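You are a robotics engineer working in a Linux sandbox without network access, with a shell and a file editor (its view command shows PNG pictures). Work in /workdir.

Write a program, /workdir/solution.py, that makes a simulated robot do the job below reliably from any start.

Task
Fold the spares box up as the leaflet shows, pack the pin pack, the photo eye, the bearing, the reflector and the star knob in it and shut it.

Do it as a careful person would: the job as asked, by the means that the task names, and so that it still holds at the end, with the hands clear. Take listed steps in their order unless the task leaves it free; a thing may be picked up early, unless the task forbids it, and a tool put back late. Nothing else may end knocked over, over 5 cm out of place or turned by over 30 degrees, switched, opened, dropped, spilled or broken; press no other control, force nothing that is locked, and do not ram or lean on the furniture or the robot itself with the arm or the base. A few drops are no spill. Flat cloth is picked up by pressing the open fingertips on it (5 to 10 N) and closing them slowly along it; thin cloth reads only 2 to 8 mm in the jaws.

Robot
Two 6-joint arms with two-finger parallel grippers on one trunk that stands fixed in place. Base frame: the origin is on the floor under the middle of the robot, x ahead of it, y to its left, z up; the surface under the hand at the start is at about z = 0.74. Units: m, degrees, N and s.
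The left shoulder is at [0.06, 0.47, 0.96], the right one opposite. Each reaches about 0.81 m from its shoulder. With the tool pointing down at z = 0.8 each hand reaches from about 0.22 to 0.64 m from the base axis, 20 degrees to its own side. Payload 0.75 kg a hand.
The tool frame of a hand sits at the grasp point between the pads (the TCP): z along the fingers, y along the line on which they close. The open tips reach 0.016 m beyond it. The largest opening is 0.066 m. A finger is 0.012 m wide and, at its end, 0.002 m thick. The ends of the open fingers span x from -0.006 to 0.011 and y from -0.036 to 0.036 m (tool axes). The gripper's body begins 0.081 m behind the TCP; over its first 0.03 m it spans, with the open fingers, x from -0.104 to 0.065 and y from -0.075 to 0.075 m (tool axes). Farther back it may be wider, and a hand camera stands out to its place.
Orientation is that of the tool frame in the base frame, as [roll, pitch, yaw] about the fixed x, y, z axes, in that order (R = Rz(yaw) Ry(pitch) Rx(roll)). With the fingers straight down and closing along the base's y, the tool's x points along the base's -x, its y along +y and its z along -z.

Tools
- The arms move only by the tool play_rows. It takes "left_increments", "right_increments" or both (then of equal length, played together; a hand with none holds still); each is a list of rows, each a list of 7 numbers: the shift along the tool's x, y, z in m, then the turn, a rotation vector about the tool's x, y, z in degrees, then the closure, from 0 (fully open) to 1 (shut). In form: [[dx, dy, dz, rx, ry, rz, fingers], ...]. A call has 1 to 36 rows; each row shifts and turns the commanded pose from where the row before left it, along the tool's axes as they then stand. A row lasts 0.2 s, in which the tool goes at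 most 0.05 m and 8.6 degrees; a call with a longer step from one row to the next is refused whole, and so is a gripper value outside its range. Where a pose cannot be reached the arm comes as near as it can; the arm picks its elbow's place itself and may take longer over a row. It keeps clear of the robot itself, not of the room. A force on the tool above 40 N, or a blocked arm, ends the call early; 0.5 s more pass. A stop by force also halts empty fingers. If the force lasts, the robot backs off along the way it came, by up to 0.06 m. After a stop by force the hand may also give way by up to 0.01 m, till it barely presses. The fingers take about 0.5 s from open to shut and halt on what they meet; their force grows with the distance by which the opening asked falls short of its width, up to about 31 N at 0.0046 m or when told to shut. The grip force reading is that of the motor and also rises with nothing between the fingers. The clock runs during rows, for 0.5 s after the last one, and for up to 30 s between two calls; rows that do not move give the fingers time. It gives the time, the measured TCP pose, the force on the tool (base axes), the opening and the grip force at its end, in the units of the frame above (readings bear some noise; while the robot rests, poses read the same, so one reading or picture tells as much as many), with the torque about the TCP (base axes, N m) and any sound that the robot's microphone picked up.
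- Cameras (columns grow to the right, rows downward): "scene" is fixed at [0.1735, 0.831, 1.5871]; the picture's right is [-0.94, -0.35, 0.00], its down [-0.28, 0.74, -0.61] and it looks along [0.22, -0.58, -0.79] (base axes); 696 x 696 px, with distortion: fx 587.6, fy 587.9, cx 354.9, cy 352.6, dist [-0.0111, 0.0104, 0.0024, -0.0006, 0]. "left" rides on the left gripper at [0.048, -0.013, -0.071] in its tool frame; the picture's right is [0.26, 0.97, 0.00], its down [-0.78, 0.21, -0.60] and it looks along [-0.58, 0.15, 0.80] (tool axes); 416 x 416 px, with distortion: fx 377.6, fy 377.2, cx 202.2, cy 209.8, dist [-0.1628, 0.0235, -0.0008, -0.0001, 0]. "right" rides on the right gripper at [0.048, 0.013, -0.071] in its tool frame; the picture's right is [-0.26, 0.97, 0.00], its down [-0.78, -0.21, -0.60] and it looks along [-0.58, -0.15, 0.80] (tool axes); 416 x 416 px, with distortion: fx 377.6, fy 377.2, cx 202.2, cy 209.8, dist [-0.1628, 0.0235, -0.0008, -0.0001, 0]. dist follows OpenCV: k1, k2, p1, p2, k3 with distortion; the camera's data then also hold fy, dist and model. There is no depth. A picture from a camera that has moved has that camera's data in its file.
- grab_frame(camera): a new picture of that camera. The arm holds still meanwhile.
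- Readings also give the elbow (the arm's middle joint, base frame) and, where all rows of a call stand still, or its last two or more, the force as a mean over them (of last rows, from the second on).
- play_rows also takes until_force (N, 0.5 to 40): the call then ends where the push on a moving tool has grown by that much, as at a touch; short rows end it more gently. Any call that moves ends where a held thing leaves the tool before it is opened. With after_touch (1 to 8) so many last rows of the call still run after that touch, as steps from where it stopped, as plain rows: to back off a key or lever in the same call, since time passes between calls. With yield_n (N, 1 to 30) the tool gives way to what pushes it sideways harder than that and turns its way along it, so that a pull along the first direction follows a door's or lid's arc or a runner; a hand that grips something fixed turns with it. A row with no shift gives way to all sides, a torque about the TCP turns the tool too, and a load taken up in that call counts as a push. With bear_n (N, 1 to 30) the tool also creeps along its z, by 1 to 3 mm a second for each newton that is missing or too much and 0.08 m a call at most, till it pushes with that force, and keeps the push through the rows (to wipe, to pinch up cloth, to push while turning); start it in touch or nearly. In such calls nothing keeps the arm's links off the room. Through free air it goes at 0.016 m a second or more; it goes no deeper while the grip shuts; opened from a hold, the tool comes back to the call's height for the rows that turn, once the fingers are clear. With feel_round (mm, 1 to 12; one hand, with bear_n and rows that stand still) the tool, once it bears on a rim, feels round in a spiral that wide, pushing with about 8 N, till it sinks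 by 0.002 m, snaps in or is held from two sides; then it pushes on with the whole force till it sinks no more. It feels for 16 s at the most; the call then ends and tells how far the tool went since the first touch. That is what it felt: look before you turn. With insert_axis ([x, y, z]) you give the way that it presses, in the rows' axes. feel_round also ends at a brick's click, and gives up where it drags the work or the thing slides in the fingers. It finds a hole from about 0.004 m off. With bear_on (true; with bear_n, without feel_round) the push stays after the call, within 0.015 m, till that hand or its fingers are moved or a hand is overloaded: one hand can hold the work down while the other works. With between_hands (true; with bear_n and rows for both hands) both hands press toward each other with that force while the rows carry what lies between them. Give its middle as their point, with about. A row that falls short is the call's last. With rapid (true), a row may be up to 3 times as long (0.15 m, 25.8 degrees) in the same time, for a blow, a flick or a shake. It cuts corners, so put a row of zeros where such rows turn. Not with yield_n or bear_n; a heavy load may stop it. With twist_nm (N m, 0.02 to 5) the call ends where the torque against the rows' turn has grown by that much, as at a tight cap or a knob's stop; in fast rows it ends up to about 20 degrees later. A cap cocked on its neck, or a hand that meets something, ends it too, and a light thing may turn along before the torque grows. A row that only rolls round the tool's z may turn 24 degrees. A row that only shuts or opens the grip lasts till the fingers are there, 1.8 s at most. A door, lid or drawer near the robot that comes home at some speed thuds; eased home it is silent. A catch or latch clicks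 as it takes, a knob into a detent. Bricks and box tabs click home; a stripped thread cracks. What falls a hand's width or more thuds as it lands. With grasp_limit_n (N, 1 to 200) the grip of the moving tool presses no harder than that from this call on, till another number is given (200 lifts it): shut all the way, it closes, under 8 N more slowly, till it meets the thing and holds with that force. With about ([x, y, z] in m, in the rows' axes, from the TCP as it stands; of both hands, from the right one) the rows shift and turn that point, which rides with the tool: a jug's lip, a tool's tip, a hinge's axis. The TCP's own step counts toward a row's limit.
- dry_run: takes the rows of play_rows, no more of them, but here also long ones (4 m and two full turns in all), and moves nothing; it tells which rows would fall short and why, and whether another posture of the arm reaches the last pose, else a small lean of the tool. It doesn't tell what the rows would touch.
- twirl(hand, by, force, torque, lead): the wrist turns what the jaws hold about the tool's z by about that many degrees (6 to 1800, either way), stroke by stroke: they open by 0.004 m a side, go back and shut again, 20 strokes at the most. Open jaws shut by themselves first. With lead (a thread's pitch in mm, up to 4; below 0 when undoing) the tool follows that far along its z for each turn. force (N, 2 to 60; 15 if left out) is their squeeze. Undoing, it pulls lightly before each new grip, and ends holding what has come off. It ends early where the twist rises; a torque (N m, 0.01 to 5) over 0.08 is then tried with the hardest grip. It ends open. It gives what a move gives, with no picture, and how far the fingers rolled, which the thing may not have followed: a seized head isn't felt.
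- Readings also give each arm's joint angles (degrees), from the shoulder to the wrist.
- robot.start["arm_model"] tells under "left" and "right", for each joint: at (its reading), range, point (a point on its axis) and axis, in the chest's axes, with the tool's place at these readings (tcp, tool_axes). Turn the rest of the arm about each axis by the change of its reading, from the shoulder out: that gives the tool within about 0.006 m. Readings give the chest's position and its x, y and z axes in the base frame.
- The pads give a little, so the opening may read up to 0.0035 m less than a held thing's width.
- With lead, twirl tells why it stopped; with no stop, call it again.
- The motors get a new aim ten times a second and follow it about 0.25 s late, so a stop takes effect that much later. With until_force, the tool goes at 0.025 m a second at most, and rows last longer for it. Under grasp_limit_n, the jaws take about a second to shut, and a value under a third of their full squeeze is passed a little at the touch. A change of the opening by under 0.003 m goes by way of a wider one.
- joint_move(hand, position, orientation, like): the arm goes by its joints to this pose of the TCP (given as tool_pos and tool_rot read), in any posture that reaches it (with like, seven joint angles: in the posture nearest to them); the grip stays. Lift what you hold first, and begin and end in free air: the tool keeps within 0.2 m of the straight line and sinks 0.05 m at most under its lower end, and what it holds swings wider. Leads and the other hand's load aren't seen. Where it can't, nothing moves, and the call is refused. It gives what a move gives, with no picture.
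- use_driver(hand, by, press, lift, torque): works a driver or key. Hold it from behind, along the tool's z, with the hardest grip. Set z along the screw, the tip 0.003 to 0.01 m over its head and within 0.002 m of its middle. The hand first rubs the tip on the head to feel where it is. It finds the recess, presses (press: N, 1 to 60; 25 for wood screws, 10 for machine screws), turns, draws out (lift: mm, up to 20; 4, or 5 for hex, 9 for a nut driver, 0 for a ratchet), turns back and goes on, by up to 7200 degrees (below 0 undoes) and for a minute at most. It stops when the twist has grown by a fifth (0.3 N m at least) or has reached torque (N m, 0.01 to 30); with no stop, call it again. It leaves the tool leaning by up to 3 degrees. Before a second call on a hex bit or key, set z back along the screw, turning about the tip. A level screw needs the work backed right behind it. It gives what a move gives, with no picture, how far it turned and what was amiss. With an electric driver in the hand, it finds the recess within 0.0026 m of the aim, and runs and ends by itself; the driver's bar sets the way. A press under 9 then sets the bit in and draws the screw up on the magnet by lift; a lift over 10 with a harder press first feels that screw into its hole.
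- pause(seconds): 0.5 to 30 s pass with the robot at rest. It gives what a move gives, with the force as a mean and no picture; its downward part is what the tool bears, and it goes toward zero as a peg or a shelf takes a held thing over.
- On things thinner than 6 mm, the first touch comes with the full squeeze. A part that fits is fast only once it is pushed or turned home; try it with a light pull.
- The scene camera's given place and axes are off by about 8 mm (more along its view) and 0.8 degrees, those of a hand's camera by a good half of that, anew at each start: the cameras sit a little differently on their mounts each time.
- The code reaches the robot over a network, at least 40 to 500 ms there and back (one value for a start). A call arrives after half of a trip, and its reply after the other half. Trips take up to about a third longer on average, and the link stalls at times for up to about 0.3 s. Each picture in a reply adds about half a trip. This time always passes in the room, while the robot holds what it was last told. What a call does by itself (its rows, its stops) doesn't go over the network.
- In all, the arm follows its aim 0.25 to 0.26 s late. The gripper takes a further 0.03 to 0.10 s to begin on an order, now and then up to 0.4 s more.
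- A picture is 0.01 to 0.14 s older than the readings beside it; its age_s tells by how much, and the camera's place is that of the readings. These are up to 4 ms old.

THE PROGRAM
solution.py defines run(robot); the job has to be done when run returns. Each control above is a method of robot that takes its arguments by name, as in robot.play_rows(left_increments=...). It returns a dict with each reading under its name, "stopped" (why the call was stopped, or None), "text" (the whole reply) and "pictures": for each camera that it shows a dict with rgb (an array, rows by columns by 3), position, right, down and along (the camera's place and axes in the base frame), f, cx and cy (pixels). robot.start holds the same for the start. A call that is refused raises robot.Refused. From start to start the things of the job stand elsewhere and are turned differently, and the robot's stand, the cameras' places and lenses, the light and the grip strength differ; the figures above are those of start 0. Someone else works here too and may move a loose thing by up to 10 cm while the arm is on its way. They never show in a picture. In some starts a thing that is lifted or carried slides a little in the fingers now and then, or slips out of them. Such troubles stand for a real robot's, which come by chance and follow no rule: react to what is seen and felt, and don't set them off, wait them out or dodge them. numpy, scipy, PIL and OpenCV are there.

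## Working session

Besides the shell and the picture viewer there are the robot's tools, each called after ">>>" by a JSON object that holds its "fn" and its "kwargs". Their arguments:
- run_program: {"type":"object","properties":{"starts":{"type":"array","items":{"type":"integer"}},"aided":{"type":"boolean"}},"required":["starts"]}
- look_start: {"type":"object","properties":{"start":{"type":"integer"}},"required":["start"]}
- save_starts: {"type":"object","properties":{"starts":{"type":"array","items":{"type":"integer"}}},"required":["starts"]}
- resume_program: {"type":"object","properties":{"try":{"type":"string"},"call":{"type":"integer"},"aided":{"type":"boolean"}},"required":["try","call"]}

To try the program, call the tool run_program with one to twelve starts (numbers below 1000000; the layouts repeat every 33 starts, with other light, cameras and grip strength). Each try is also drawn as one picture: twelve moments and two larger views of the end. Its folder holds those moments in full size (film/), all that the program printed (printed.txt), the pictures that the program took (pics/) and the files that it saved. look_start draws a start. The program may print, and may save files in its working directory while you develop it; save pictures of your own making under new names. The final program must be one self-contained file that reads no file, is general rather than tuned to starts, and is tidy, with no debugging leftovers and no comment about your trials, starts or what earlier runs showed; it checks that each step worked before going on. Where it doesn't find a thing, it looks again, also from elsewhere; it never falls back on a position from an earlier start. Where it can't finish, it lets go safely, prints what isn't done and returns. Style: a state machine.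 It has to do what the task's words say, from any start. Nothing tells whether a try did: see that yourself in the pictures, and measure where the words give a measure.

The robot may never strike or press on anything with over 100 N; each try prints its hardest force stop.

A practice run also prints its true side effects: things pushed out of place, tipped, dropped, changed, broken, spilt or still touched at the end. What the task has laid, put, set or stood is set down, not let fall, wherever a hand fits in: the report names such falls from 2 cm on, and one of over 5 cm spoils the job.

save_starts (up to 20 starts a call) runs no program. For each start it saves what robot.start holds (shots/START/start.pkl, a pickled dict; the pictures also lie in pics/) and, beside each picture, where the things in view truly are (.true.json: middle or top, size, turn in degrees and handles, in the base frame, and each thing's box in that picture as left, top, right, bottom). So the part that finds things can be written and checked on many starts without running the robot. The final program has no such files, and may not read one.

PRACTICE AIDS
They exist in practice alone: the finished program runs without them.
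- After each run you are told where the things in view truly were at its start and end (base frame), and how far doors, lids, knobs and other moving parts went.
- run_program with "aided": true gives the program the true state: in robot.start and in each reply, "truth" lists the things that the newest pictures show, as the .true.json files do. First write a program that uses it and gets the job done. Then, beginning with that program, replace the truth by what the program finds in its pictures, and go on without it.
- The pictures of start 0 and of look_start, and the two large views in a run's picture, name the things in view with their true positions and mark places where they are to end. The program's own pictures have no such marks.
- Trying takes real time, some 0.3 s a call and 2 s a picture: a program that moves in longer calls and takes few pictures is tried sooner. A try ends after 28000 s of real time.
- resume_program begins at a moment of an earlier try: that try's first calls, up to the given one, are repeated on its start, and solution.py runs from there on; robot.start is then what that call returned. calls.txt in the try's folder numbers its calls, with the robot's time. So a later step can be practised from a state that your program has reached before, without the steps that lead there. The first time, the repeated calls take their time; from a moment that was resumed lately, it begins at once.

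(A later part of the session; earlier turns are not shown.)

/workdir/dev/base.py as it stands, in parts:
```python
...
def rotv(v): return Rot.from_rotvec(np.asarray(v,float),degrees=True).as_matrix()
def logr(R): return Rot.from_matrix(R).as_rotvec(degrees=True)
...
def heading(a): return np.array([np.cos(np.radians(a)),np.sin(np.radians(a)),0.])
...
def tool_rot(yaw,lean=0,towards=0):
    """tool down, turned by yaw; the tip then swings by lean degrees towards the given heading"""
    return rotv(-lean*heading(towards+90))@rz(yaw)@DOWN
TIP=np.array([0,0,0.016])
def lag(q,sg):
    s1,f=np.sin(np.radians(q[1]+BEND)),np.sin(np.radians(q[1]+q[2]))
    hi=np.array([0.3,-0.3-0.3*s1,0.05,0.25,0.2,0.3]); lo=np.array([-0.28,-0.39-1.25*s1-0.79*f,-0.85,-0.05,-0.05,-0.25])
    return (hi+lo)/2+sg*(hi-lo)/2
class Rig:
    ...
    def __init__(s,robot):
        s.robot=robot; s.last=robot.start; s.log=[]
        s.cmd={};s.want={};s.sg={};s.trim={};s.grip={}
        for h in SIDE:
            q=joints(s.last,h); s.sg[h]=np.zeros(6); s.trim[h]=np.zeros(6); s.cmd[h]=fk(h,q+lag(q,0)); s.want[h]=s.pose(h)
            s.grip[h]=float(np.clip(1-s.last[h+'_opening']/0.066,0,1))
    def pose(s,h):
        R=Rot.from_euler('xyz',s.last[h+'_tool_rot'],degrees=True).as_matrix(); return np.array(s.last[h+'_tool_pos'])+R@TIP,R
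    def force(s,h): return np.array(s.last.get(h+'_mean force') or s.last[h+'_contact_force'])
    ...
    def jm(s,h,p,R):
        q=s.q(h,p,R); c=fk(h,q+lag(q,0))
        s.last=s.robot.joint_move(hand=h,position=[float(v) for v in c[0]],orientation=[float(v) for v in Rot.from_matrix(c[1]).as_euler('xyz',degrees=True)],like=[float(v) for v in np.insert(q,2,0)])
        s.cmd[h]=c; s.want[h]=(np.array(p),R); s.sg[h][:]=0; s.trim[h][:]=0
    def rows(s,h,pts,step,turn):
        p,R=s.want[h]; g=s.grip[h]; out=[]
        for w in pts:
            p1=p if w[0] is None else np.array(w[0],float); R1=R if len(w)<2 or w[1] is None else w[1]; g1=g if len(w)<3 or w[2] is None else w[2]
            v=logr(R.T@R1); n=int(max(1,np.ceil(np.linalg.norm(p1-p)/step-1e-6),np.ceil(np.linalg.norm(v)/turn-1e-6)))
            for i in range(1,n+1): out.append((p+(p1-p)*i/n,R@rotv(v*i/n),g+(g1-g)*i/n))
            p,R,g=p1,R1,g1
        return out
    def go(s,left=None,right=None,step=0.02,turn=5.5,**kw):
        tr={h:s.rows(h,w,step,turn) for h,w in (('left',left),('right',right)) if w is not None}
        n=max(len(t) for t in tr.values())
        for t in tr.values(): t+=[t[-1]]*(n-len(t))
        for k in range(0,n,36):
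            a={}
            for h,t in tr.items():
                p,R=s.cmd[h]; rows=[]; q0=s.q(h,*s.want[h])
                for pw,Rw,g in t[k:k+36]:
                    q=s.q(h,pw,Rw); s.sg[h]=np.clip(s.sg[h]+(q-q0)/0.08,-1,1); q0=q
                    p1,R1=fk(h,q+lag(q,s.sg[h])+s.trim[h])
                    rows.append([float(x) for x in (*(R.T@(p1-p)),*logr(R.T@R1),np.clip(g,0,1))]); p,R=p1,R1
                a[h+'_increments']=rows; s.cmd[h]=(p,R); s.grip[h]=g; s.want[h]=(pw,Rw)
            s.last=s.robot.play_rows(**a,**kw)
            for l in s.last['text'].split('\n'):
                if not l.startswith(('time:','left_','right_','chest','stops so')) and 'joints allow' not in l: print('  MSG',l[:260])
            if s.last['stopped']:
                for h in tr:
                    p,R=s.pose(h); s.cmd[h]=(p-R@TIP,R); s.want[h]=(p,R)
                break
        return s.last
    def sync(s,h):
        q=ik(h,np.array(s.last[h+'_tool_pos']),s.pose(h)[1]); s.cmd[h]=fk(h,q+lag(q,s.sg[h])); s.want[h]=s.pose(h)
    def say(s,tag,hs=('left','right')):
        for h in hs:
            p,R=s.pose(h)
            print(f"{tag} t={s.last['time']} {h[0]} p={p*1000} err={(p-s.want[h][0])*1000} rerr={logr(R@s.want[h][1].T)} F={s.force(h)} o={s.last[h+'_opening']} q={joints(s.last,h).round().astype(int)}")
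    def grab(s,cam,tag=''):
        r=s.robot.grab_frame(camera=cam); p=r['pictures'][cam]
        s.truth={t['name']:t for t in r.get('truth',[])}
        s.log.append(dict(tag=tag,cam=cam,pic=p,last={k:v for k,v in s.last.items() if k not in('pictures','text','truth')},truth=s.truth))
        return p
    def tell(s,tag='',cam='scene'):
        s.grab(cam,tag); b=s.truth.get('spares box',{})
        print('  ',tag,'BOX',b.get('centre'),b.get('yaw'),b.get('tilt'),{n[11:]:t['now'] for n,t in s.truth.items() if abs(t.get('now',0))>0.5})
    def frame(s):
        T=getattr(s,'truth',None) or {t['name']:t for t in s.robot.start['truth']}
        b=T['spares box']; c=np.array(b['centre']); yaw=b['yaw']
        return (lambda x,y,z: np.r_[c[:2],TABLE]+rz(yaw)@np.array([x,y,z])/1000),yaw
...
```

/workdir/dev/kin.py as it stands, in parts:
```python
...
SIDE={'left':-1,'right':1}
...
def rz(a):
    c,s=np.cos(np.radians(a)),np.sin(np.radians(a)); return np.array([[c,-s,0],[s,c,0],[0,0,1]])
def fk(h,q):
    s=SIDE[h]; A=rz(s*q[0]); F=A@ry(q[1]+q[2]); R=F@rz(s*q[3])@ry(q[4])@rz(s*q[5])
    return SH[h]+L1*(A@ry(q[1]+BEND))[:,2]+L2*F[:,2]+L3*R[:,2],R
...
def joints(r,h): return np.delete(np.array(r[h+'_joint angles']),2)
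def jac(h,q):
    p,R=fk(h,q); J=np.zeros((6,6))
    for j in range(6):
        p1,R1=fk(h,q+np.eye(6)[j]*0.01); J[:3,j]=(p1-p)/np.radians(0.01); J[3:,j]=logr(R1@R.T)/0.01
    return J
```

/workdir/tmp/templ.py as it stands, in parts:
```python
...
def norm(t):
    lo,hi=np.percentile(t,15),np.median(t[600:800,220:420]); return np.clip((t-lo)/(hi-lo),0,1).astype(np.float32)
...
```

```bash
cd /workdir; cat > tmp/id4.py <<'E'
import glob
exec(open('dev/base.py').read()); exec(open('dev/kin.py').read())
np.set_printoptions(precision=1)
L=[e for e in pickle.load(open(sorted(glob.glob('runs/*_start23'))[-1]+'/log.pkl','rb')) if e['tag']=='k']
T=[];E=[]
for i,e in enumerate(L):
    r=e['last']; h='left'; q=joints(r,h); F=np.array(r.get('left_mean force',r['left_contact_force'])); t=-jac(h,q)[:3].T@F
    p,R=fk(h,q)
    if i<20: print(e['F'],-F,(p+R@TIP)*1000,'dq',e['cmd']-q,'tau',t)
    T.append(t);E.append(e['cmd']-q)
T,E=np.array(T),np.array(E)
for j in range(5): print(j,np.polyfit(T[:,j],E[:,j],1).round(3).tolist(),np.corrcoef(T[:,j],E[:,j])[0,1].round(2))
E
python3 tmp/id4.py
```

```text
[0, 0, -3] [ 0.4 -0.9 -7.8] [448.2 550.2 739. ] dq [ 0.2 -0.2 -0.1  0.4  0.2  0.1] tau [ 0.4  3.1  1.4  0.1 -0.   0. ]
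[0, 0, -8] [ -0.2  -1.2 -14.4] [448.5 550.3 739. ] dq [0.2 0.2 0.1 0.4 0.3 0.1] tau [0.4 5.8 2.9 0.1 0.1 0. ]
[0, 0, -14] [  3.1  -0.6 -20.6] [448.4 550.7 739. ] dq [0.3 0.7 0.4 0.3 0.3 0.2] tau [ 0.5  7.6  2.7  0.2 -0.6  0. ]
[0, 0, -20] [  5.3  -0.2 -25.7] [448.4 550.9 739. ] dq [0.3 1.2 0.7 0.4 0.3 0.1] tau [ 0.5  9.1  2.7  0.2 -1.   0. ]
[4, 0, -20] [ 11.1  -0.9 -18.1] [448.4 550.7 739. ] dq [ 0.6 -0.2 -0.7  0.7 -0.9 -0.1] tau [ 1.2  5.  -1.2  0.4 -2.1  0. ]
[8, 0, -20] [ 15.2  -0.5 -19. ] [448.8 550.8 739. ] dq [ 0.8 -0.3 -1.1  0.9 -2.  -0.1] tau [ 1.4  4.5 -2.8  0.4 -3.   0. ]
[12, 0, -20] [ 17.8   0.8 -26.9] [450.6 553.  739.4] dq [-0.1 -0.1  0.1  0.1  0.  -0.1] tau [ 1.2  7.1 -2.4  0.4 -3.4  0. ]
[0, 0, -20] [  0.1  -2.1 -11.5] [448.6 550.  739. ] dq [0.3 1.2 0.7 0.3 0.5 0.3] tau [0.8 4.6 2.3 0.3 0.1 0. ]
[-4, 0, -20] [-5.9 -0.6 -9.4] [447.2 549.5 739.4] dq [-0.5  1.4  1.2 -0.1  1.1  0.3] tau [-0.3  4.9  4.3 -0.1  1.2  0. ]
[-8, 0, -20] [ -8.4  -0.2 -10.8] [444.6 549.  739.8] dq [-0.8  1.6  1.7 -0.3  1.4  0.3] tau [-0.6  5.9  5.6 -0.2  1.6  0. ]
[-12, 0, -20] [-10.5   0.5 -12.9] [440.5 548.4 739.5] dq [-1.   1.7  2.2 -0.4  1.3  0.1] tau [-1.   7.1  6.7 -0.3  1.9  0. ]
[0, 0, -20] [  5.4  -1.4 -11.4] [439.7 548.2 738.5] dq [ 0.3 -0.1 -0.2  0.3 -2.   0.1] tau [ 1.   3.4 -0.1  0.3 -1.1  0. ]
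[0, 4, -20] [  7.5   4.6 -13.5] [440.6 549.1 738.5] dq [-1.5 -0.  -0.5 -0.3 -1.7  0.1] tau [-1.2  3.6 -1.1 -0.4 -1.7  0. ]
[0, 8, -20] [  9.3   8.7 -10.3] [444.8 562.  739.7] dq [-1.3 -0.1 -0.2 -0.4 -0.9  0.1] tau [-2.5  1.8 -2.8 -0.8 -2.2  0. ]
[0, 12, -20] [ 5.2  1.8 -2. ] [446.1 578.4 740.4] dq [-0.5 -0.1 -0.1 -0.3 -0.2  0.2] tau [-0.1 -0.3 -2.  -0.1 -1.1  0. ]
[0, 0, -20] [ 1.1 -7.  -8.5] [444.9 561.5 739. ] dq [ 1.8  0.8  0.7  1.   0.2 -0.1] tau [2.8 3.5 1.8 0.9 0.1 0. ]
[0, -4, -20] [  0.4 -10.3 -10.6] [444.9 558.5 739.4] dq [ 2.7  1.1  0.9  1.6  0.1 -0.1] tau [4.  4.6 2.8 1.3 0.3 0. ]
[0, -8, -20] [  1.4 -13.8 -13.7] [444.7 557.2 739.4] dq [ 3.8  1.3  0.9  2.1  0.2 -0.1] tau [5.5 5.8 3.3 1.8 0.3 0. ]
[0, -12, -20] [  3.5 -15.9 -15.8] [444.3 552.2 739.1] dq [ 4.5  1.2  1.1  2.4 -0.1 -0.3] tau [ 6.4  6.2  2.9  2.1 -0.1  0. ]
[0, 0, -10] [-0.2  0.4  4.5] [451.4 548.5 741. ] dq [-0.6 -1.   0.1  0.  -0.6 -0. ] tau [-0.2 -1.7 -0.8 -0.1  0.   0. ]
0 [0.731, -0.135] 0.99
1 [0.196, -0.574] 0.79
2 [0.249, 0.069] 0.94
3 [1.029, 0.073] 0.98
4 [0.59, 0.149] 0.86
```

```bash
cd /workdir; python3 - <<'E'
s=open('dev/base.py').read()
a=s.index("    def rows(s"); b=s.index("            s.last=s.robot.play_rows")
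s=s[:a]+'''    def rows(s,h,pts,step,turn):
        p,R=s.want[h]; g=s.grip[h]; F=s.push[h]; out=[]
        for w in pts:
            w=tuple(w)+(None,)*3
            p1=p if w[0] is None else np.array(w[0],float); R1=R if w[1] is None else w[1]; g1=g if w[2] is None else w[2]; F1=F if w[3] is None else np.zeros(3)+w[3]
            v=logr(R.T@R1); n=int(max(1,np.ceil(np.linalg.norm(p1-p)/step-1e-6),np.ceil(np.linalg.norm(v)/turn-1e-6),np.ceil(np.linalg.norm(F1-F)/4)))
            for i in range(1,n+1): out.append((p+(p1-p)*i/n,R@rotv(v*i/n),g+(g1-g)*i/n,F+(F1-F)*i/n))
            p,R,g,F=p1,R1,g1,F1
        return out
    def aim(s,h,p,R,F):
        q=s.q(h,p,R)
        return q+SOFT*(jac(h,q)[:3].T@F) if np.any(F) else q
    def go(s,left=None,right=None,step=0.02,turn=5.5,**kw):
        tr={h:s.rows(h,w,step,turn) for h,w in (('left',left),('right',right)) if w is not None}
        n=max(len(t) for t in tr.values())
        for t in tr.values(): t+=[t[-1]]*(n-len(t))
        for k in range(0,n,36):
            a={}
            for h,t in tr.items():
                p,R=s.cmd[h]; rows=[]; q0=s.aim(h,*s.want[h],s.push[h])
                for pw,Rw,g,F in t[k:k+36]:
                    q=s.aim(h,pw,Rw,F); s.sg[h]=np.clip(s.sg[h]+(q-q0)/0.08,-1,1); q0=q
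                    p1,R1=fk(h,q+lag(q,s.sg[h])+s.trim[h])
                    rows.append([float(x) for x in (*(R.T@(p1-p)),*logr(R.T@R1),np.clip(g,0,1))]); p,R=p1,R1
                a[h+'_increments']=rows; s.cmd[h]=(p,R); s.grip[h]=g; s.want[h]=(pw,Rw); s.push[h]=F
'''+s[b:]
s=s.replace("s.cmd={};","s.push={h:np.zeros(3) for h in SIDE};s.cmd={};").replace("TIP=np","SOFT=np.array([0.73,0.22,0.25,1.05,0.7,4.])\nTIP=np")
s=s.replace("s.cmd[h]=(p-R@TIP,R); s.want[h]=(p,R)","s.cmd[h]=(p-R@TIP,R); s.want[h]=(p,R); s.push[h]=np.zeros(3)")
open('dev/base.py','w').write(s)
E
cat > dev/e4.py <<'E'
def main(g):
    B,yaw=g.frame(); Z=np.array([0,0,1.])
    Rr=tool_rot(55,25,55)
    g.jm('right',B(30,-40,100),Rr); g.go(right=[(B(30,-40,30),None,1)])
    g.go(right=[(B(30,-40,8),),(None,None,None,-6*Z),(B(85,-45,8),)],step=0.01); g.say('drag',['right'])
    g.go(right=[(g.pose('right')[0],None,None,-14*Z)]); g.say('hold',['right']); g.tell('held'); B,yaw=g.frame()
    Rl=tool_rot(yaw-90,15,yaw); u=heading(yaw)
    g.jm('left',B(-150,0,100),Rl)
    g.go(left=[(B(-140,0,12),Rl,1)]); g.sync('left')
    g.go(left=[(B(-140,0,-3),)],step=0.005); z0=(g.pose('left')[0])[2]*1000-740
    g.go(left=[(B(-140,0,z0),None,None,-1.5*Z),(B(-130,0,z0),),(None,None,None,4*u-1.5*Z)],step=0.004); g.say('in',['left']);g.tell('in','left')
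    for a,r,f in ((4,43,4),(8,43,4),(15,42,2),(25,38,0),(45,34,0),(70,34,0),(90,34,0)):
        g.go(left=[(B(-88-r*np.cos(np.radians(a)),0,z0+r*np.sin(np.radians(a))),None,None,f*u)],step=0.003); g.say(f'a{a}',['left']); g.tell(f'a{a}','left')
    g.tell('90')
    g.go(left=[(B(-140,0,45),)]); g.tell('released')
    for a in (110,130):
        g.go(left=[(B(-130,0,15),),(B(-88.5-r*np.cos(np.radians(60)),0,r*np.sin(np.radians(60))),),(B(-88.5,0,r),),(B(-88.5-r*np.cos(np.radians(a)),0,r*np.sin(np.radians(a))),)],step=0.01); g.say(f'a{a}',['left']); g.tell(f'a{a}')
        g.go(left=[(B(-88.5,0,r),),(B(-140,0,45),)]); g.tell('released')
    g.robot.pause(seconds=20); g.tell('later')
E
./mk base.py kin.py e4.py
```

```text
(no output)
```

>>> {"fn": "run_program", "kwargs": {"starts": [23], "aided": true}}

```text
start 23: the program ran to its end; ended at 54 s after 37 calls; force stops 0; side effects: spares is still touched; picture: runs/013_start23/film.png
truly, at the start (base frame, m): spares box middle [0.423, 0.061, 0.741], turned -30.0 degrees; pin pack middle [0.469, -0.227, 0.751], turned 130.0 degrees; spares box inside top [0.424, 0.062, 0.743], turned -30.0 degrees; photo eye middle [0.317, -0.235, 0.75], turned 49.0 degrees; bearing middle [0.641, -0.274, 0.748], turned -65.0 degrees; reflector middle [0.327, -0.158, 0.748], turned -165.0 degrees; star knob middle [0.569, -0.169, 0.752], turned 61.0 degrees; spares box left side middle [0.328, 0.114, 0.741], turned to 0.0 degrees (shut 90.0, open 0.0); spares box left front ear middle [0.277, 0.024, 0.741], turned to -0.0 degrees (shut 90.0, open 0.0); spares box front wall middle [0.373, -0.028, 0.741], turned to -0.0 degrees (shut 90.0, open 0.0); spares box wall top middle [0.36, -0.051, 0.741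], turned to -0.0 degrees (shut 90.0, open 0.0); spares box left back ear middle [0.378, 0.202, 0.741], turned to 0.0 degrees (shut 90.0, open 0.0); spares box inner wall middle [0.347, -0.073, 0.741], turned to 0.0 degrees (shut 90.0, open 0.0); spares box back wall middle [0.473, 0.149, 0.741], turned to -0.0 degrees (shut 90.0, open 0.0); spares box right side middle [0.518, 0.007, 0.741], turned to 0.0 degrees (shut 90.0, open 0.0); spares box right front ear middle [0.466, -0.084, 0.741], turned to -0.0 degrees (shut 90.0, open 0.0)
truly, at the end (base frame, m): spares box middle [0.449, 0.046, 0.741], turned -27.0 degrees; pin pack middle [0.469, -0.227, 0.751], turned 130.0 degrees; spares box inside top [0.45, 0.048, 0.743], turned -27.0 degrees; photo eye middle [0.317, -0.235, 0.75], turned 49.0 degrees; bearing middle [0.641, -0.274, 0.748], turned -65.0 degrees; reflector middle [0.327, -0.158, 0.748], turned -165.0 degrees; star knob middle [0.569, -0.169, 0.752], turned 61.0 degrees; spares box front wall middle [0.403, -0.044, 0.741], turned to 0.0 degrees (shut 90.0, open 0.0); spares box left side middle [0.352, 0.096, 0.742], turned to 0.3 degrees (shut 90.0, open 0.0); spares box wall top middle [0.391, -0.067, 0.742], turned to -0.0 degrees (shut 90.0, open 0.0); spares box right side middle [0.546, -0.004, 0.742], turned to 0.2 degrees (shut 90.0, open 0.0); spares box right front ear middle [0.498, -0.096, 0.742], turned to 0.0 degrees (shut 90.0, open 0.0); spares box inner wall middle [0.379, -0.09, 0.742], turned to -0.0 degrees (shut 90.0, open 0.0); spares box left front ear middle [0.304, 0.003, 0.742], turned to 0.0 degrees (shut 90.0, open 0.0); spares box left back ear middle [0.398, 0.186, 0.742], turned to 0.2 degrees (shut 90.0, open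 0.0); spares box back wall middle [0.496, 0.137, 0.741], turned to 0.0 degrees (shut 90.0, open 0.0)
truly, parts that move: spares box left side turns from 90 (shut) to 0 (open) degrees: 0 at the start, 0 to 0.3 on the way, 0.3 at the end; spares box left front ear turns from 90 (shut) to 0 (open) degrees: -0 at the start, -0 to -0 on the way, 0 at the end; spares box front wall turns from 90 (shut) to 0 (open) degrees: -0 at the start, -0 to -0 on the way, 0 at the end; spares box wall top turns from 90 (shut) to 0 (open) degrees: -0 at the start, -0 to -0 on the way, -0 at the end; spares box left back ear turns from 90 (shut) to 0 (open) degrees: 0 at the start, 0 to 0.2 on the way, 0.2 at the end; spares box inner wall turns from 90 (shut) to 0 (open) degrees: 0 at the start, 0 to 0 on the way, -0 at the end; spares box back wall turns from 90 (shut) to 0 (open) degrees: -0 at the start, -0 to -0 on the way, 0 at the end; spares box right side turns from 90 (shut) to 0 (open) degrees: 0 at the start, 0 to 0.2 on the way, 0.2 at the end
drag t=5.7 r p=[459.2  -5.8 751.1] err=[-14.9  14.6   3.1] rerr=[0.5 0.4 1.4] F=[-9.4 -3.5 10.2] o=0.0 q=[ 48  50  72   8  33 -14]
hold t=6.8 r p=[459.   -6.6 750.4] err=[-0.2 -0.8 -0.7] rerr=[-0.2  0.   0.3] F=[ 2.4  1.2 14.1] o=0.0 q=[ 48  50  72   5  33 -11]
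   held BOX [0.449, 0.047, 0.741] -27.0 0 {}
in t=13.5 l p=[330.9 105.8 740.3] err=[-2.3 -0.2  1.1] rerr=[ 0.2 -0.1 -0.2] F=[-7.2  5.  -0.3] o=0.0 q=[ 57  33 107 -16  28 -47]
   in BOX [0.449, 0.047, 0.741] -27.0 0 {}
a4 t=14.5 l p=[330.9 105.7 741. ] err=[-1.5 -0.7 -1.2] rerr=[ 0.2 -0.1 -0.2] F=[ 1.6 -5.8 -4.1] o=0.0 q=[ 57  33 107 -16  28 -47]
   a4 BOX [0.45, 0.046, 0.741] -27.0 0 {}
a8 t=15.6 l p=[335.4 106.5 746.1] err=[2.7 0.2 0.8] rerr=[-0.1 -0.4  0.2] F=[-2.   0.8 -5.5] o=0.0 q=[ 56  32 107 -16  28 -47]
   a8 BOX [0.45, 0.046, 0.741] -27.0 0 {}
a15 t=16.6 l p=[336.3 103.7 752.8] err=[ 1.9 -1.7  2.6] rerr=[-0.4 -0.3  0.4] F=[ 0.3 -2.  -4.8] o=0.0 q=[ 56  32 107 -15  29 -48]
   a15 BOX [0.45, 0.046, 0.741] -27.0 0 {}
a25 t=17.9 l p=[337.6 101.6 755.7] err=[-2.3 -1.   0.4] rerr=[ 0.  -0.1 -0.2] F=[-1.8  0.6 -4.2] o=0.0 q=[ 56  32 106 -14  30 -49]
   a25 BOX [0.45, 0.046, 0.741] -27.0 0 {}
a45 t=19.5 l p=[347.6  96.6 765.7] err=[-1.6 -1.3  2.4] rerr=[-0.1 -0.2  0.2] F=[-4.8  5.2  2.8] o=0.0 q=[ 56  32 103 -13  33 -51]
   a45 BOX [0.449, 0.046, 0.741] -27.0 0 {}
a70 t=21.2 l p=[358.   91.8 770.1] err=[-2.2 -0.4 -1.1] rerr=[ 0.  -0.1  0.1] F=[-5.5  6.4  2. ] o=0.0 q=[ 55  32 100 -12  35 -53]
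   a70 BOX [0.449, 0.046, 0.741] -27.0 0 {}
a90 t=22.6 l p=[369.4  86.2 773.3] err=[-1.2 -0.8  0.1] rerr=[-0.  -0.1  0.2] F=[-5.   7.4  2.1] o=0.0 q=[ 54  33  97 -11  36 -54]
   a90 BOX [0.449, 0.046, 0.741] -27.0 0 {}
   90 BOX [0.449, 0.046, 0.741] -27.0 0 {}
   released BOX [0.449, 0.046, 0.741] -27.0 0 {}
a110 t=26.9 l p=[378.1  81.6 771.9] err=[-2.4 -0.3 -0.1] rerr=[-0.2 -0.1  0.2] F=[-5.7  7.6  2. ] o=0.0 q=[ 54  35  95 -11  37 -56]
   a110 BOX [0.449, 0.046, 0.741] -27.0 0 {}
   released BOX [0.449, 0.046, 0.741] -27.0 0 {}
a130 t=31.5 l p=[386.7  76.8 766.4] err=[-2.9 -0.4  0.4] rerr=[0.1 0.2 0.2] F=[-5.   5.9  2.1] o=0.0 q=[ 53  37  92 -10  38 -56]
   a130 BOX [0.449, 0.046, 0.741] -27.0 0 {}
   released BOX [0.449, 0.046, 0.741] -27.0 0 {}
   later BOX [0.449, 0.046, 0.741] -27.0 0 {}
```

```bash
cd /workdir; cat > dev/e4.py <<'E'
def main(g):
    B,yaw=g.frame(); Z=np.array([0,0,1.])
    Rr=tool_rot(55,25,55)
    g.jm('right',B(30,-40,100),Rr); g.go(right=[(B(30,-40,30),None,1)])
    g.go(right=[(B(30,-40,8),),(None,None,None,-6*Z),(B(85,-45,8),)],step=0.01)
    g.go(right=[(g.pose('right')[0],None,None,-22*Z)]); g.tell('held'); B,yaw=g.frame()
    g.jm('left',B(-150,0,100),tool_rot(yaw-90,15,yaw)); u=heading(yaw)
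    ang=lambda: g.truth.get('spares box left side',{}).get('now',-9)
    for grip,lean,push in ((0.6,20,4),(0.6,20,8),(1,10,8),(0.6,10,8),(0.6,20,12)):
        Rl=tool_rot(yaw-90,lean,yaw); off=-Rl[:,1]*np.sign(Rl[:,1]@heading(yaw))*0.033*(1-grip)   # near finger
        P=lambda x,y,z: B(x,y,z)-off
        g.go(left=[(P(-140,0,30),Rl,grip),(P(-140,0,12),)]); g.sync('left')
        g.go(left=[(P(-140,0,-3),)],step=0.005); z0=(g.pose('left')[0]+off)[2]*1000-740
        g.go(left=[(P(-140,0,z0),None,None,-3*Z),(P(-130,0,z0),),(None,None,None,push*u-3*Z)],step=0.004); print(grip,lean,push,'z0',round(z0,1))
        out=[]
        for z in (0,1.5,3,5,8):
            g.go(left=[(P(-130,0,z0+z),None,None,push*u-(z==0)*3*Z)],step=0.002); g.grab('left','z%d'%z)
            d=rz(-yaw)@(g.pose('left')[0]+off-B(0,0,z0))*1000; out.append(f"x{d[0]:.1f} z{d[2]:.1f} a{ang()}")
        print(' | '.join(out))
        if ang()>6: break
        g.go(left=[(P(-150,0,z0+9),None,None,0)]); B,yaw=g.frame()
    for a,r,f in ((18,42,2),(25,38,0),(45,34,0),(70,34,0),(90,34,0)):
        g.go(left=[(P(-88-r*np.cos(np.radians(a)),0,z0+r*np.sin(np.radians(a))),None,1 if 0 else None,f*u),(None,),(None,),(None,)],step=0.003); g.say(f'a{a}',['left']); g.tell(f'a{a}','left')
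        if a>20:
            g.go(left=[(P(-135,0,z0+8),)],step=0.01); g.tell('released','left')
E
./mk base.py kin.py e4.py
```

```text
(no output)
```

>>> {"fn": "run_program", "kwargs": {"starts": [23], "aided": true}}

```text
start 23: the program ran to its end; ended at 82 s after 94 calls; force stops 0; side effects: spares is still touched; picture: runs/014_start23/film.png
truly, at the start (base frame, m): spares box middle [0.423, 0.061, 0.741], turned -30.0 degrees; pin pack middle [0.469, -0.227, 0.751], turned 130.0 degrees; spares box inside top [0.424, 0.062, 0.743], turned -30.0 degrees; photo eye middle [0.317, -0.235, 0.75], turned 49.0 degrees; bearing middle [0.641, -0.274, 0.748], turned -65.0 degrees; reflector middle [0.327, -0.158, 0.748], turned -165.0 degrees; star knob middle [0.569, -0.169, 0.752], turned 61.0 degrees; spares box left side middle [0.328, 0.114, 0.741], turned to 0.0 degrees (shut 90.0, open 0.0); spares box left front ear middle [0.277, 0.024, 0.741], turned to -0.0 degrees (shut 90.0, open 0.0); spares box front wall middle [0.373, -0.028, 0.741], turned to -0.0 degrees (shut 90.0, open 0.0); spares box wall top middle [0.36, -0.051, 0.741], turned to -0.0 degrees (shut 90.0, open 0.0); spares box left back ear middle [0.378, 0.202, 0.741], turned to 0.0 degrees (shut 90.0, open 0.0); spares box inner wall middle [0.347, -0.073, 0.741], turned to 0.0 degrees (shut 90.0, open 0.0); spares box back wall middle [0.473, 0.149, 0.741], turned to -0.0 degrees (shut 90.0, open 0.0); spares box right side middle [0.518, 0.007, 0.741], turned to 0.0 degrees (shut 90.0, open 0.0); spares box right front ear middle [0.466, -0.084, 0.741], turned to -0.0 degrees (shut 90.0, open 0.0)
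truly, at the end (base frame, m): spares box middle [0.455, 0.041, 0.741], turned -29.0 degrees; pin pack middle [0.469, -0.227, 0.751], turned 130.0 degrees; spares box inside top [0.456, 0.043, 0.743], turned -29.0 degrees; photo eye middle [0.317, -0.235, 0.75], turned 49.0 degrees; bearing middle [0.641, -0.274, 0.748], turned -65.0 degrees; reflector middle [0.327, -0.158, 0.748], turned -165.0 degrees; star knob middle [0.569, -0.169, 0.752], turned 61.0 degrees; spares box left side middle [0.359, 0.094, 0.742], turned to 0.3 degrees (shut 90.0, open 0.0); spares box front wall middle [0.406, -0.048, 0.742], turned to 0.4 degrees (shut 90.0, open 0.0); spares box wall top middle [0.393, -0.071, 0.742], turned to -0.0 degrees (shut 90.0, open 0.0); spares box right side middle [0.551, -0.011, 0.742], turned to 0.3 degrees (shut 90.0, open 0.0); spares box left front ear middle [0.309, 0.002, 0.742], turned to 0.0 degrees (shut 90.0, open 0.0); spares box right front ear middle [0.5, -0.103, 0.742], turned to 0.0 degrees (shut 90.0, open 0.0); spares box inner wall middle [0.381, -0.093, 0.742], turned to -0.0 degrees (shut 90.0, open 0.0); spares box left back ear middle [0.408, 0.182, 0.742], turned to 0.3 degrees (shut 90.0, open 0.0); spares box back wall middle [0.504, 0.131, 0.741], turned to 0.0 degrees (shut 90.0, open 0.0)
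truly, parts that move: spares box left side turns from 90 (shut) to 0 (open) degrees: 0 at the start, 0 to 5.9 on the way, 0.3 at the end; spares box left front ear turns from 90 (shut) to 0 (open) degrees: -0 at the start, -0 to -0 on the way, 0 at the end; spares box front wall turns from 90 (shut) to 0 (open) degrees: -0 at the start, -0 to 0.4 on the way, 0.4 at the end; spares box wall top turns from 90 (shut) to 0 (open) degrees: -0 at the start, -0 to -0 on the way, -0 at the end; spares box left back ear turns from 90 (shut) to 0 (open) degrees: 0 at the start, 0 to 0.3 on the way, 0.3 at the end; spares box inner wall turns from 90 (shut) to 0 (open) degrees: 0 at the start, 0 to 0 on the way, -0 at the end; spares box back wall turns from 90 (shut) to 0 (open) degrees: -0 at the start, -0 to -0 on the way, 0 at the end; spares box right side turns from 90 (shut) to 0 (open) degrees: 0 at the start, 0 to 0.3 on the way, 0.3 at the end
   held BOX [0.45, 0.046, 0.741] -27.0 0 {}
0.6 20 4 z0 -0.1
x-129.9 z1.9 a0.2 | x-129.6 z2.2 a0.2 | x-129.4 z2.3 a0.4 | x-129.4 z3.2 a1.7 | x-129.1 z6.5 a5.4
0.6 20 8 z0 -0.1
x-118.2 z6.7 a0.0 | x-117.4 z7.8 a0.0 | x-116.0 z10.7 a0.0 | x-116.2 z11.1 a0.0 | x-114.8 z16.5 a0.0
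1 10 8 z0 -0.5
x-129.5 z1.4 a0.3 | x-129.5 z1.8 a0.3 | x-129.3 z2.0 a0.4 | x-129.2 z2.2 a0.4 | x-113.0 z15.3 a0.0
0.6 10 8 z0 0.4
x-131.1 z1.5 a0.1 | x-131.0 z1.5 a0.1 | x-131.0 z1.7 a0.1 | x-130.8 z3.2 a1.8 | x-130.3 z6.8 a5.9
0.6 20 12 z0 -0.5
x-127.6 z2.6 a0.6 | x-127.2 z3.0 a0.8 | x-127.0 z3.1 a0.9 | x-126.9 z3.3 a1.1 | x-126.8 z5.4 a4.1
a18 t=61.8 l p=[357.7  94.9 758.6] err=[ 3.7 -2.4  1.6] rerr=[-0.4 -0.3  0.1] F=[-5.   6.   2.6] o=0.0262 q=[ 56  32 106 -22  26 -44]
   a18 BOX [0.455, 0.041, 0.741] -29.0 0 {}
a25 t=63.6 l p=[360.3  92.2 760.1] err=[ 1.4 -2.4  0. ] rerr=[ 0.  -0.1  0.1] F=[-4.9  5.8  2.4] o=0.0262 q=[ 56  32 104 -21  27 -45]
   a25 BOX [0.455, 0.041, 0.741] -29.0 0 {}
   released BOX [0.455, 0.041, 0.741] -29.0 0 {}
a45 t=67.9 l p=[368.4  87.6 767.5] err=[ 0.4 -1.9 -0.5] rerr=[0.  0.1 0.2] F=[-5.7  5.8  2.6] o=0.0262 q=[ 55  32 102 -19  29 -48]
   a45 BOX [0.455, 0.041, 0.741] -29.0 0 {}
   released BOX [0.455, 0.041, 0.741] -29.0 0 {}
a70 t=73.4 l p=[379.5  81.3 775.8] err=[ 0.7 -2.2 -0.2] rerr=[-0.2  0.1  0. ] F=[-5.   6.   2.4] o=0.0262 q=[ 54  33  99 -17  31 -51]
   a70 BOX [0.455, 0.041, 0.741] -29.0 0 {}
   released BOX [0.455, 0.041, 0.741] -29.0 0 {}
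a90 t=79.9 l p=[389.6  77.  778. ] err=[ 0.6 -0.9 -0. ] rerr=[-0.4  0.2  0.1] F=[-5.7  6.4  2.1] o=0.0262 q=[ 53  34  96 -16  32 -53]
   a90 BOX [0.455, 0.041, 0.741] -29.0 0 {}
   released BOX [0.455, 0.041, 0.741] -29.0 0 {}
```

```bash
cd /workdir; cat > dev/e4.py <<'E'
def main(g):
    B,yaw=g.frame(); Z=np.array([0,0,1.])
    Rr=tool_rot(55,25,55)
    g.jm('right',B(30,-40,100),Rr); g.go(right=[(B(30,-40,30),None,1)])
    g.go(right=[(B(30,-40,8),),(None,None,None,-6*Z),(B(85,-45,8),)],step=0.01)
    g.go(right=[(g.pose('right')[0],None,None,-22*Z)]); g.tell('held'); B,yaw=g.frame()
    g.jm('left',B(-150,0,100),tool_rot(yaw-90,15,yaw)); u=heading(yaw)
    ang=lambda: g.truth.get('spares box left side',{}).get('now',-9)
    grip,lean,push=0.6,20,5
    Rl=tool_rot(yaw-90,lean,yaw); off=-Rl[:,1]*np.sign(Rl[:,1]@heading(yaw))*0.033*(1-grip)   # near finger
    P=lambda x,y,z: B(x,y,z)-off
    def st(tag):
        g.grab('left',tag); d=rz(-yaw)@(g.pose('left')[0]+off-B(0,0,z0))*1000; print(f"{tag}: x{d[0]:.1f} z{d[2]:.1f} a{ang()} tilt{g.truth['spares box']['tilt']}",end=' | ')
    g.go(left=[(P(-138,0,30),Rl,grip),(P(-138,0,12),)]); g.sync('left')
    g.go(left=[(P(-138,0,-3),)],step=0.005); z0=(g.pose('left')[0]+off)[2]*1000-740
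    g.go(left=[(P(-138,0,z0),None,None,-5*Z),(P(-129,0,z0),),(None,None,None,(push+2)*u-6*Z)],step=0.003); st('in')
    arc=lambda a,r: P(-86.5-r*np.cos(np.radians(a)),0,z0+r*np.sin(np.radians(a)))
    for a in (4,10,18,26):
        g.go(left=[(arc(a,44),None,None,push*(u*np.cos(np.radians(a))-Z*np.sin(np.radians(a))*0.5))],step=0.002); st(f'a{a}')
    g.go(left=[(arc(26,52),None,None,0),(P(-145,0,z0+5),)],step=0.004); st('released'); print()
    for a in (30,45,60,75,90,105,120):
        g.go(left=[(P(-140,0,z0+1),),(P(-126,0,z0+1),)]+[(arc(b,36),) for b in range(10,a+1,5)],step=0.008); st(f'a{a}')
        g.go(left=[(arc(b,36),) for b in range(a,0,-10)]+[(P(-140,0,z0+1),)],step=0.01); st('released'); print()
    g.robot.pause(seconds=20); g.tell('later')
E
./mk base.py kin.py e4.py
```

```text
(no output)
```

>>> {"fn": "run_program", "kwargs": {"starts": [23], "aided": true}}

```text
start 23: the program ran to its end; ended at 89 s after 50 calls; force stops 0; side effects: spares is still touched; picture: runs/015_start23/film.png
truly, at the start (base frame, m): spares box middle [0.423, 0.061, 0.741], turned -30.0 degrees; pin pack middle [0.469, -0.227, 0.751], turned 130.0 degrees; spares box inside top [0.424, 0.062, 0.743], turned -30.0 degrees; photo eye middle [0.317, -0.235, 0.75], turned 49.0 degrees; bearing middle [0.641, -0.274, 0.748], turned -65.0 degrees; reflector middle [0.327, -0.158, 0.748], turned -165.0 degrees; star knob middle [0.569, -0.169, 0.752], turned 61.0 degrees; spares box left side middle [0.328, 0.114, 0.741], turned to 0.0 degrees (shut 90.0, open 0.0); spares box left front ear middle [0.277, 0.024, 0.741], turned to -0.0 degrees (shut 90.0, open 0.0); spares box front wall middle [0.373, -0.028, 0.741], turned to -0.0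 degrees (shut 90.0, open 0.0); spares box wall top middle [0.36, -0.051, 0.741], turned to -0.0 degrees (shut 90.0, open 0.0); spares box left back ear middle [0.378, 0.202, 0.741], turned to 0.0 degrees (shut 90.0, open 0.0); spares box inner wall middle [0.347, -0.073, 0.741], turned to 0.0 degrees (shut 90.0, open 0.0); spares box back wall middle [0.473, 0.149, 0.741], turned to -0.0 degrees (shut 90.0, open 0.0); spares box right side middle [0.518, 0.007, 0.741], turned to 0.0 degrees (shut 90.0, open 0.0); spares box right front ear middle [0.466, -0.084, 0.741], turned to -0.0 degrees (shut 90.0, open 0.0)
truly, at the end (base frame, m): spares box middle [0.449, 0.046, 0.741], turned -27.0 degrees; pin pack middle [0.469, -0.227, 0.751], turned 130.0 degrees; spares box inside top [0.45, 0.048, 0.743], turned -27.0 degrees; photo eye middle [0.317, -0.235, 0.75], turned 49.0 degrees; bearing middle [0.641, -0.274, 0.748], turned -65.0 degrees; reflector middle [0.327, -0.158, 0.748], turned -165.0 degrees; star knob middle [0.569, -0.169, 0.752], turned 61.0 degrees; spares box left side middle [0.352, 0.096, 0.741], turned to 0.0 degrees (shut 90.0, open 0.0); spares box front wall middle [0.402, -0.044, 0.741], turned to 0.0 degrees (shut 90.0, open 0.0); spares box wall top middle [0.391, -0.067, 0.742], turned to -0.0 degrees (shut 90.0, open 0.0); spares box right side middle [0.546, -0.004, 0.742], turned to 0.2 degrees (shut 90.0, open 0.0); spares box left front ear middle [0.304, 0.003, 0.742], turned to 0.0 degrees (shut 90.0, open 0.0); spares box right front ear middle [0.498, -0.097, 0.742], turned to 0.0 degrees (shut 90.0, open 0.0); spares box inner wall middle [0.379, -0.09, 0.742], turned to -0.0 degrees (shut 90.0, open 0.0); spares box left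 back ear middle [0.399, 0.186, 0.742], turned to 0.2 degrees (shut 90.0, open 0.0); spares box back wall middle [0.496, 0.136, 0.741], turned to 0.0 degrees (shut 90.0, open 0.0)
truly, parts that move: spares box left side turns from 90 (shut) to 0 (open) degrees: 0 at the start, 0 to 0.2 on the way, 0 at the end; spares box left front ear turns from 90 (shut) to 0 (open) degrees: -0 at the start, -0 to -0 on the way, 0 at the end; spares box front wall turns from 90 (shut) to 0 (open) degrees: -0 at the start, -0 to -0 on the way, 0 at the end; spares box wall top turns from 90 (shut) to 0 (open) degrees: -0 at the start, -0 to -0 on the way, -0 at the end; spares box left back ear turns from 90 (shut) to 0 (open) degrees: 0 at the start, 0 to 0.2 on the way, 0.2 at the end; spares box inner wall turns from 90 (shut) to 0 (open) degrees: 0 at the start, 0 to 0 on the way, -0 at the end; spares box back wall turns from 90 (shut) to 0 (open) degrees: -0 at the start, -0 to -0 on the way, 0 at the end; spares box right side turns from 90 (shut) to 0 (open) degrees: 0 at the start, 0 to 0.3 on the way, 0.2 at the end
   held BOX [0.45, 0.047, 0.741] -27.0 0 {}
in: x-129.5 z1.1 a0.2 tilt0 | a4: x-127.1 z6.5 a0.1 tilt0 | a10: x-125.1 z11.5 a0.1 tilt0 | a18: x-120.7 z18.5 a0.1 tilt0 | a26: x-118.9 z23.3 a0.1 tilt0 | released: x-143.8 z7.4 a0.1 tilt0 | 
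a30: x-116.4 z18.1 a0.1 tilt0 | released: x-140.1 z0.4 a0.1 tilt0 | 
a45: x-110.9 z26.5 a0.1 tilt0 | released: x-138.8 z1.7 a-0.0 tilt0 | 
a60: x-103.4 z32.3 a0.0 tilt0 | released: x-139.0 z2.2 a0.0 tilt0 | 
a75: x-95.5 z36.4 a0.0 tilt0 | released: x-139.4 z2.2 a0.0 tilt0 | 
a90: x-85.6 z37.5 a0.0 tilt0 | released: x-139.6 z3.0 a0.0 tilt0 | 
a105: x-77.6 z36.8 a0.0 tilt0 | released: x-139.1 z2.7 a0.0 tilt0 | 
a120: x-68.7 z33.9 a0.0 tilt0 | released: x-139.9 z2.3 a0.0 tilt0 | 
   later BOX [0.449, 0.046, 0.741] -27.0 0 {}
```

```bash
cd /workdir; cat > dev/e6.py <<'E'
def main(g):
    B,yaw=g.frame(); Z=np.array([0,0,1.]); u=heading(yaw)
    ang=lambda: g.truth.get('spares box right side',{}).get('now',-9)
    R=lambda phi: tool_rot(yaw-90,phi,yaw)
    G=lambda w: 1-w/66
    def st(tag,cam='left'):
        g.grab(cam,tag); b=g.truth['spares box']; print(f"{tag}: o{g.last['left_opening']*1000:.1f} f{g.last['left_finger_force']} Fz{g.force('left')[2]:.0f} a{ang()} tilt{b['tilt']} {b['centre']}")
    w=64; pB=B(134.5,0,0)
    g.jm('left',B(102,0,80),R(-7))
    viaB=lambda p,phi,w,F: (p-R(phi)[:,1]*w/2000,R(phi),G(w),F)
    viaA=lambda p,phi,w,F,sq=0: (p+R(phi)[:,1]*w/2000,R(phi),G(w-sq),F)
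    g.go(left=[viaB(pB+0.015*Z,-7,w,0)]); g.sync('left')
    g.go(left=[viaB(pB-0.003*Z,-7,w,0)],step=0.005); pB=g.pose('left')[0]+R(-7)[:,1]*w/2000
    g.go(left=[viaB(pB,-7,w,-12*Z),viaB(pB-0.005*u,-7,w,-12*Z)]); st('B down'); pB=pB-0.005*u
    for phi in range(-6,5):
        w-=1; g.go(left=[viaB(pB,phi,w,-12*Z),(None,)])
        if phi%2==0: st(f'phi{phi}')
    w=g.last['left_opening']*1000; pA=g.pose('left')[0]-R(4)[:,1]*w/2000
    for phi in (8,15,25,35,45):
        g.go(left=[viaA(pA,phi,w,-12*Z,2+phi/15)],turn=2.5); st(f'phi{phi}')
    st('s','scene')
    g.go(left=[viaA(pA,45,66,-12*Z)]); st('released')
    g.go(left=[viaA(pA+0.05*Z,45,66,0)]); st('released','scene')
E
./mk base.py kin.py e6.py
```

```text
(no output)
```

>>> {"fn": "run_program", "kwargs": {"starts": [24], "aided": true}}

```text
start 24: the program ran to its end; ended at 30 s after 37 calls; force stops 0; side effects: none; picture: runs/016_start24/film.png
truly, at the start (base frame, m): spares box middle [0.425, 0.226, 0.741], turned 3.0 degrees; pin pack middle [0.324, -0.062, 0.751], turned 164.0 degrees; spares box inside top [0.425, 0.228, 0.743], turned 3.0 degrees; photo eye middle [0.321, -0.162, 0.75], turned -130.0 degrees; bearing middle [0.546, -0.243, 0.748], turned 52.0 degrees; reflector middle [0.521, 0.012, 0.748], turned 169.0 degrees; star knob middle [0.459, -0.023, 0.752], turned 1.0 degrees; spares box left side middle [0.316, 0.221, 0.741], turned to 0.0 degrees (shut 90.0, open 0.0); spares box left front ear middle [0.32, 0.117, 0.741], turned to -0.0 degrees (shut 90.0, open 0.0); spares box front wall middle [0.429, 0.124, 0.741], turned to -0.0 degrees (shut 90.0, open 0.0); spares box wall top middle [0.43, 0.099, 0.741], turned to -0.0 degrees (shut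 90.0, open 0.0); spares box left back ear middle [0.311, 0.322, 0.741], turned to 0.0 degrees (shut 90.0, open 0.0); spares box back wall middle [0.42, 0.328, 0.741], turned to -0.0 degrees (shut 90.0, open 0.0); spares box inner wall middle [0.432, 0.073, 0.741], turned to 0.0 degrees (shut 90.0, open 0.0); spares box right side middle [0.534, 0.231, 0.741], turned to 0.0 degrees (shut 90.0, open 0.0); spares box right front ear middle [0.538, 0.127, 0.741], turned to -0.0 degrees (shut 90.0, open 0.0)
truly, at the end (base frame, m): spares box middle [0.427, 0.232, 0.741], turned 3.0 degrees; pin pack middle [0.324, -0.062, 0.751], turned 164.0 degrees; spares box inside top [0.427, 0.234, 0.743], turned 3.0 degrees; photo eye middle [0.321, -0.162, 0.75], turned -130.0 degrees; bearing middle [0.546, -0.243, 0.748], turned 52.0 degrees; reflector middle [0.521, 0.012, 0.748], turned 169.0 degrees; star knob middle [0.459, -0.023, 0.752], turned 1.0 degrees; spares box right side middle [0.536, 0.237, 0.742], turned to 0.1 degrees (shut 90.0, open 0.0); spares box right back ear middle [0.532, 0.338, 0.742], turned to 0.3 degrees (shut 90.0, open 0.0); spares box right front ear middle [0.541, 0.133, 0.742], turned to 0.0 degrees (shut 90.0, open 0.0); spares box back wall middle [0.423, 0.334, 0.742], turned to 0.0 degrees (shut 90.0, open 0.0); spares box front wall middle [0.432, 0.131, 0.742], turned to 0.0 degrees (shut 90.0, open 0.0); spares box wall top middle [0.433, 0.105, 0.742], turned to -0.0 degrees (shut 90.0, open 0.0); spares box inner wall middle [0.434, 0.079, 0.742], turned to -0.0 degrees (shut 90.0, open 0.0); spares box right lid wing middle [0.517, 0.438, 0.742], turned to 0.0 degrees (shut 90.0, open 0.0); spares box left side middle [0.318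, 0.228, 0.742], turned to 0.1 degrees (shut 90.0, open 0.0)
truly, parts that move: spares box left side turns from 90 (shut) to 0 (open) degrees: 0 at the start, 0 to 0.1 on the way, 0.1 at the end; spares box left front ear turns from 90 (shut) to 0 (open) degrees: -0 at the start, -0 to -0 on the way, -0 at the end; spares box front wall turns from 90 (shut) to 0 (open) degrees: -0 at the start, -0 to -0 on the way, 0 at the end; spares box wall top turns from 90 (shut) to 0 (open) degrees: -0 at the start, -0 to -0 on the way, -0 at the end; spares box left back ear turns from 90 (shut) to 0 (open) degrees: 0 at the start, 0 to 0 on the way, 0 at the end; spares box back wall turns from 90 (shut) to 0 (open) degrees: -0 at the start, -0 to 0.1 on the way, 0 at the end; spares box inner wall turns from 90 (shut) to 0 (open) degrees: 0 at the start, 0 to 0 on the way, -0 at the end; spares box right side turns from 90 (shut) to 0 (open) degrees: 0 at the start, 0 to 0.4 on the way, 0.1 at the end
B down: o66.0 f0.0 Fz3 a0.0 tilt0 [0.425, 0.226, 0.741]
phi-6: o63.2 f1.1 Fz3 a0.0 tilt0 [0.425, 0.226, 0.741]
phi-4: o63.2 f0.7 Fz4 a0.0 tilt0 [0.425, 0.226, 0.741]
phi-2: o59.3 f0.1 Fz5 a-0.0 tilt0 [0.423, 0.226, 0.742]
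phi0: o56.4 f0.0 Fz7 a-0.0 tilt0 [0.42, 0.227, 0.741]
phi2: o56.1 f3.4 Fz10 a0.3 tilt0 [0.421, 0.227, 0.741]
phi4: o53.4 f1.1 Fz13 a0.1 tilt0 [0.422, 0.227, 0.741]
phi8: o50.3 f0.0 Fz6 a0.1 tilt0 [0.423, 0.227, 0.741]
phi15: o50.3 f0.0 Fz8 a0.1 tilt0 [0.423, 0.227, 0.741]
phi25: o50.2 f0.1 Fz9 a0.1 tilt0 [0.423, 0.227, 0.741]
phi35: o49.1 f0.0 Fz10 a0.1 tilt0 [0.425, 0.228, 0.741]
phi45: o47.3 f0.2 Fz15 a0.1 tilt0 [0.428, 0.23, 0.741]
s: o47.3 f0.2 Fz15 a0.1 tilt0 [0.428, 0.23, 0.741]
released: o65.1 f0.1 Fz8 a0.1 tilt0 [0.428, 0.23, 0.741]
released: o66.0 f0.1 Fz-5 a0.1 tilt0 [0.427, 0.232, 0.741]
```

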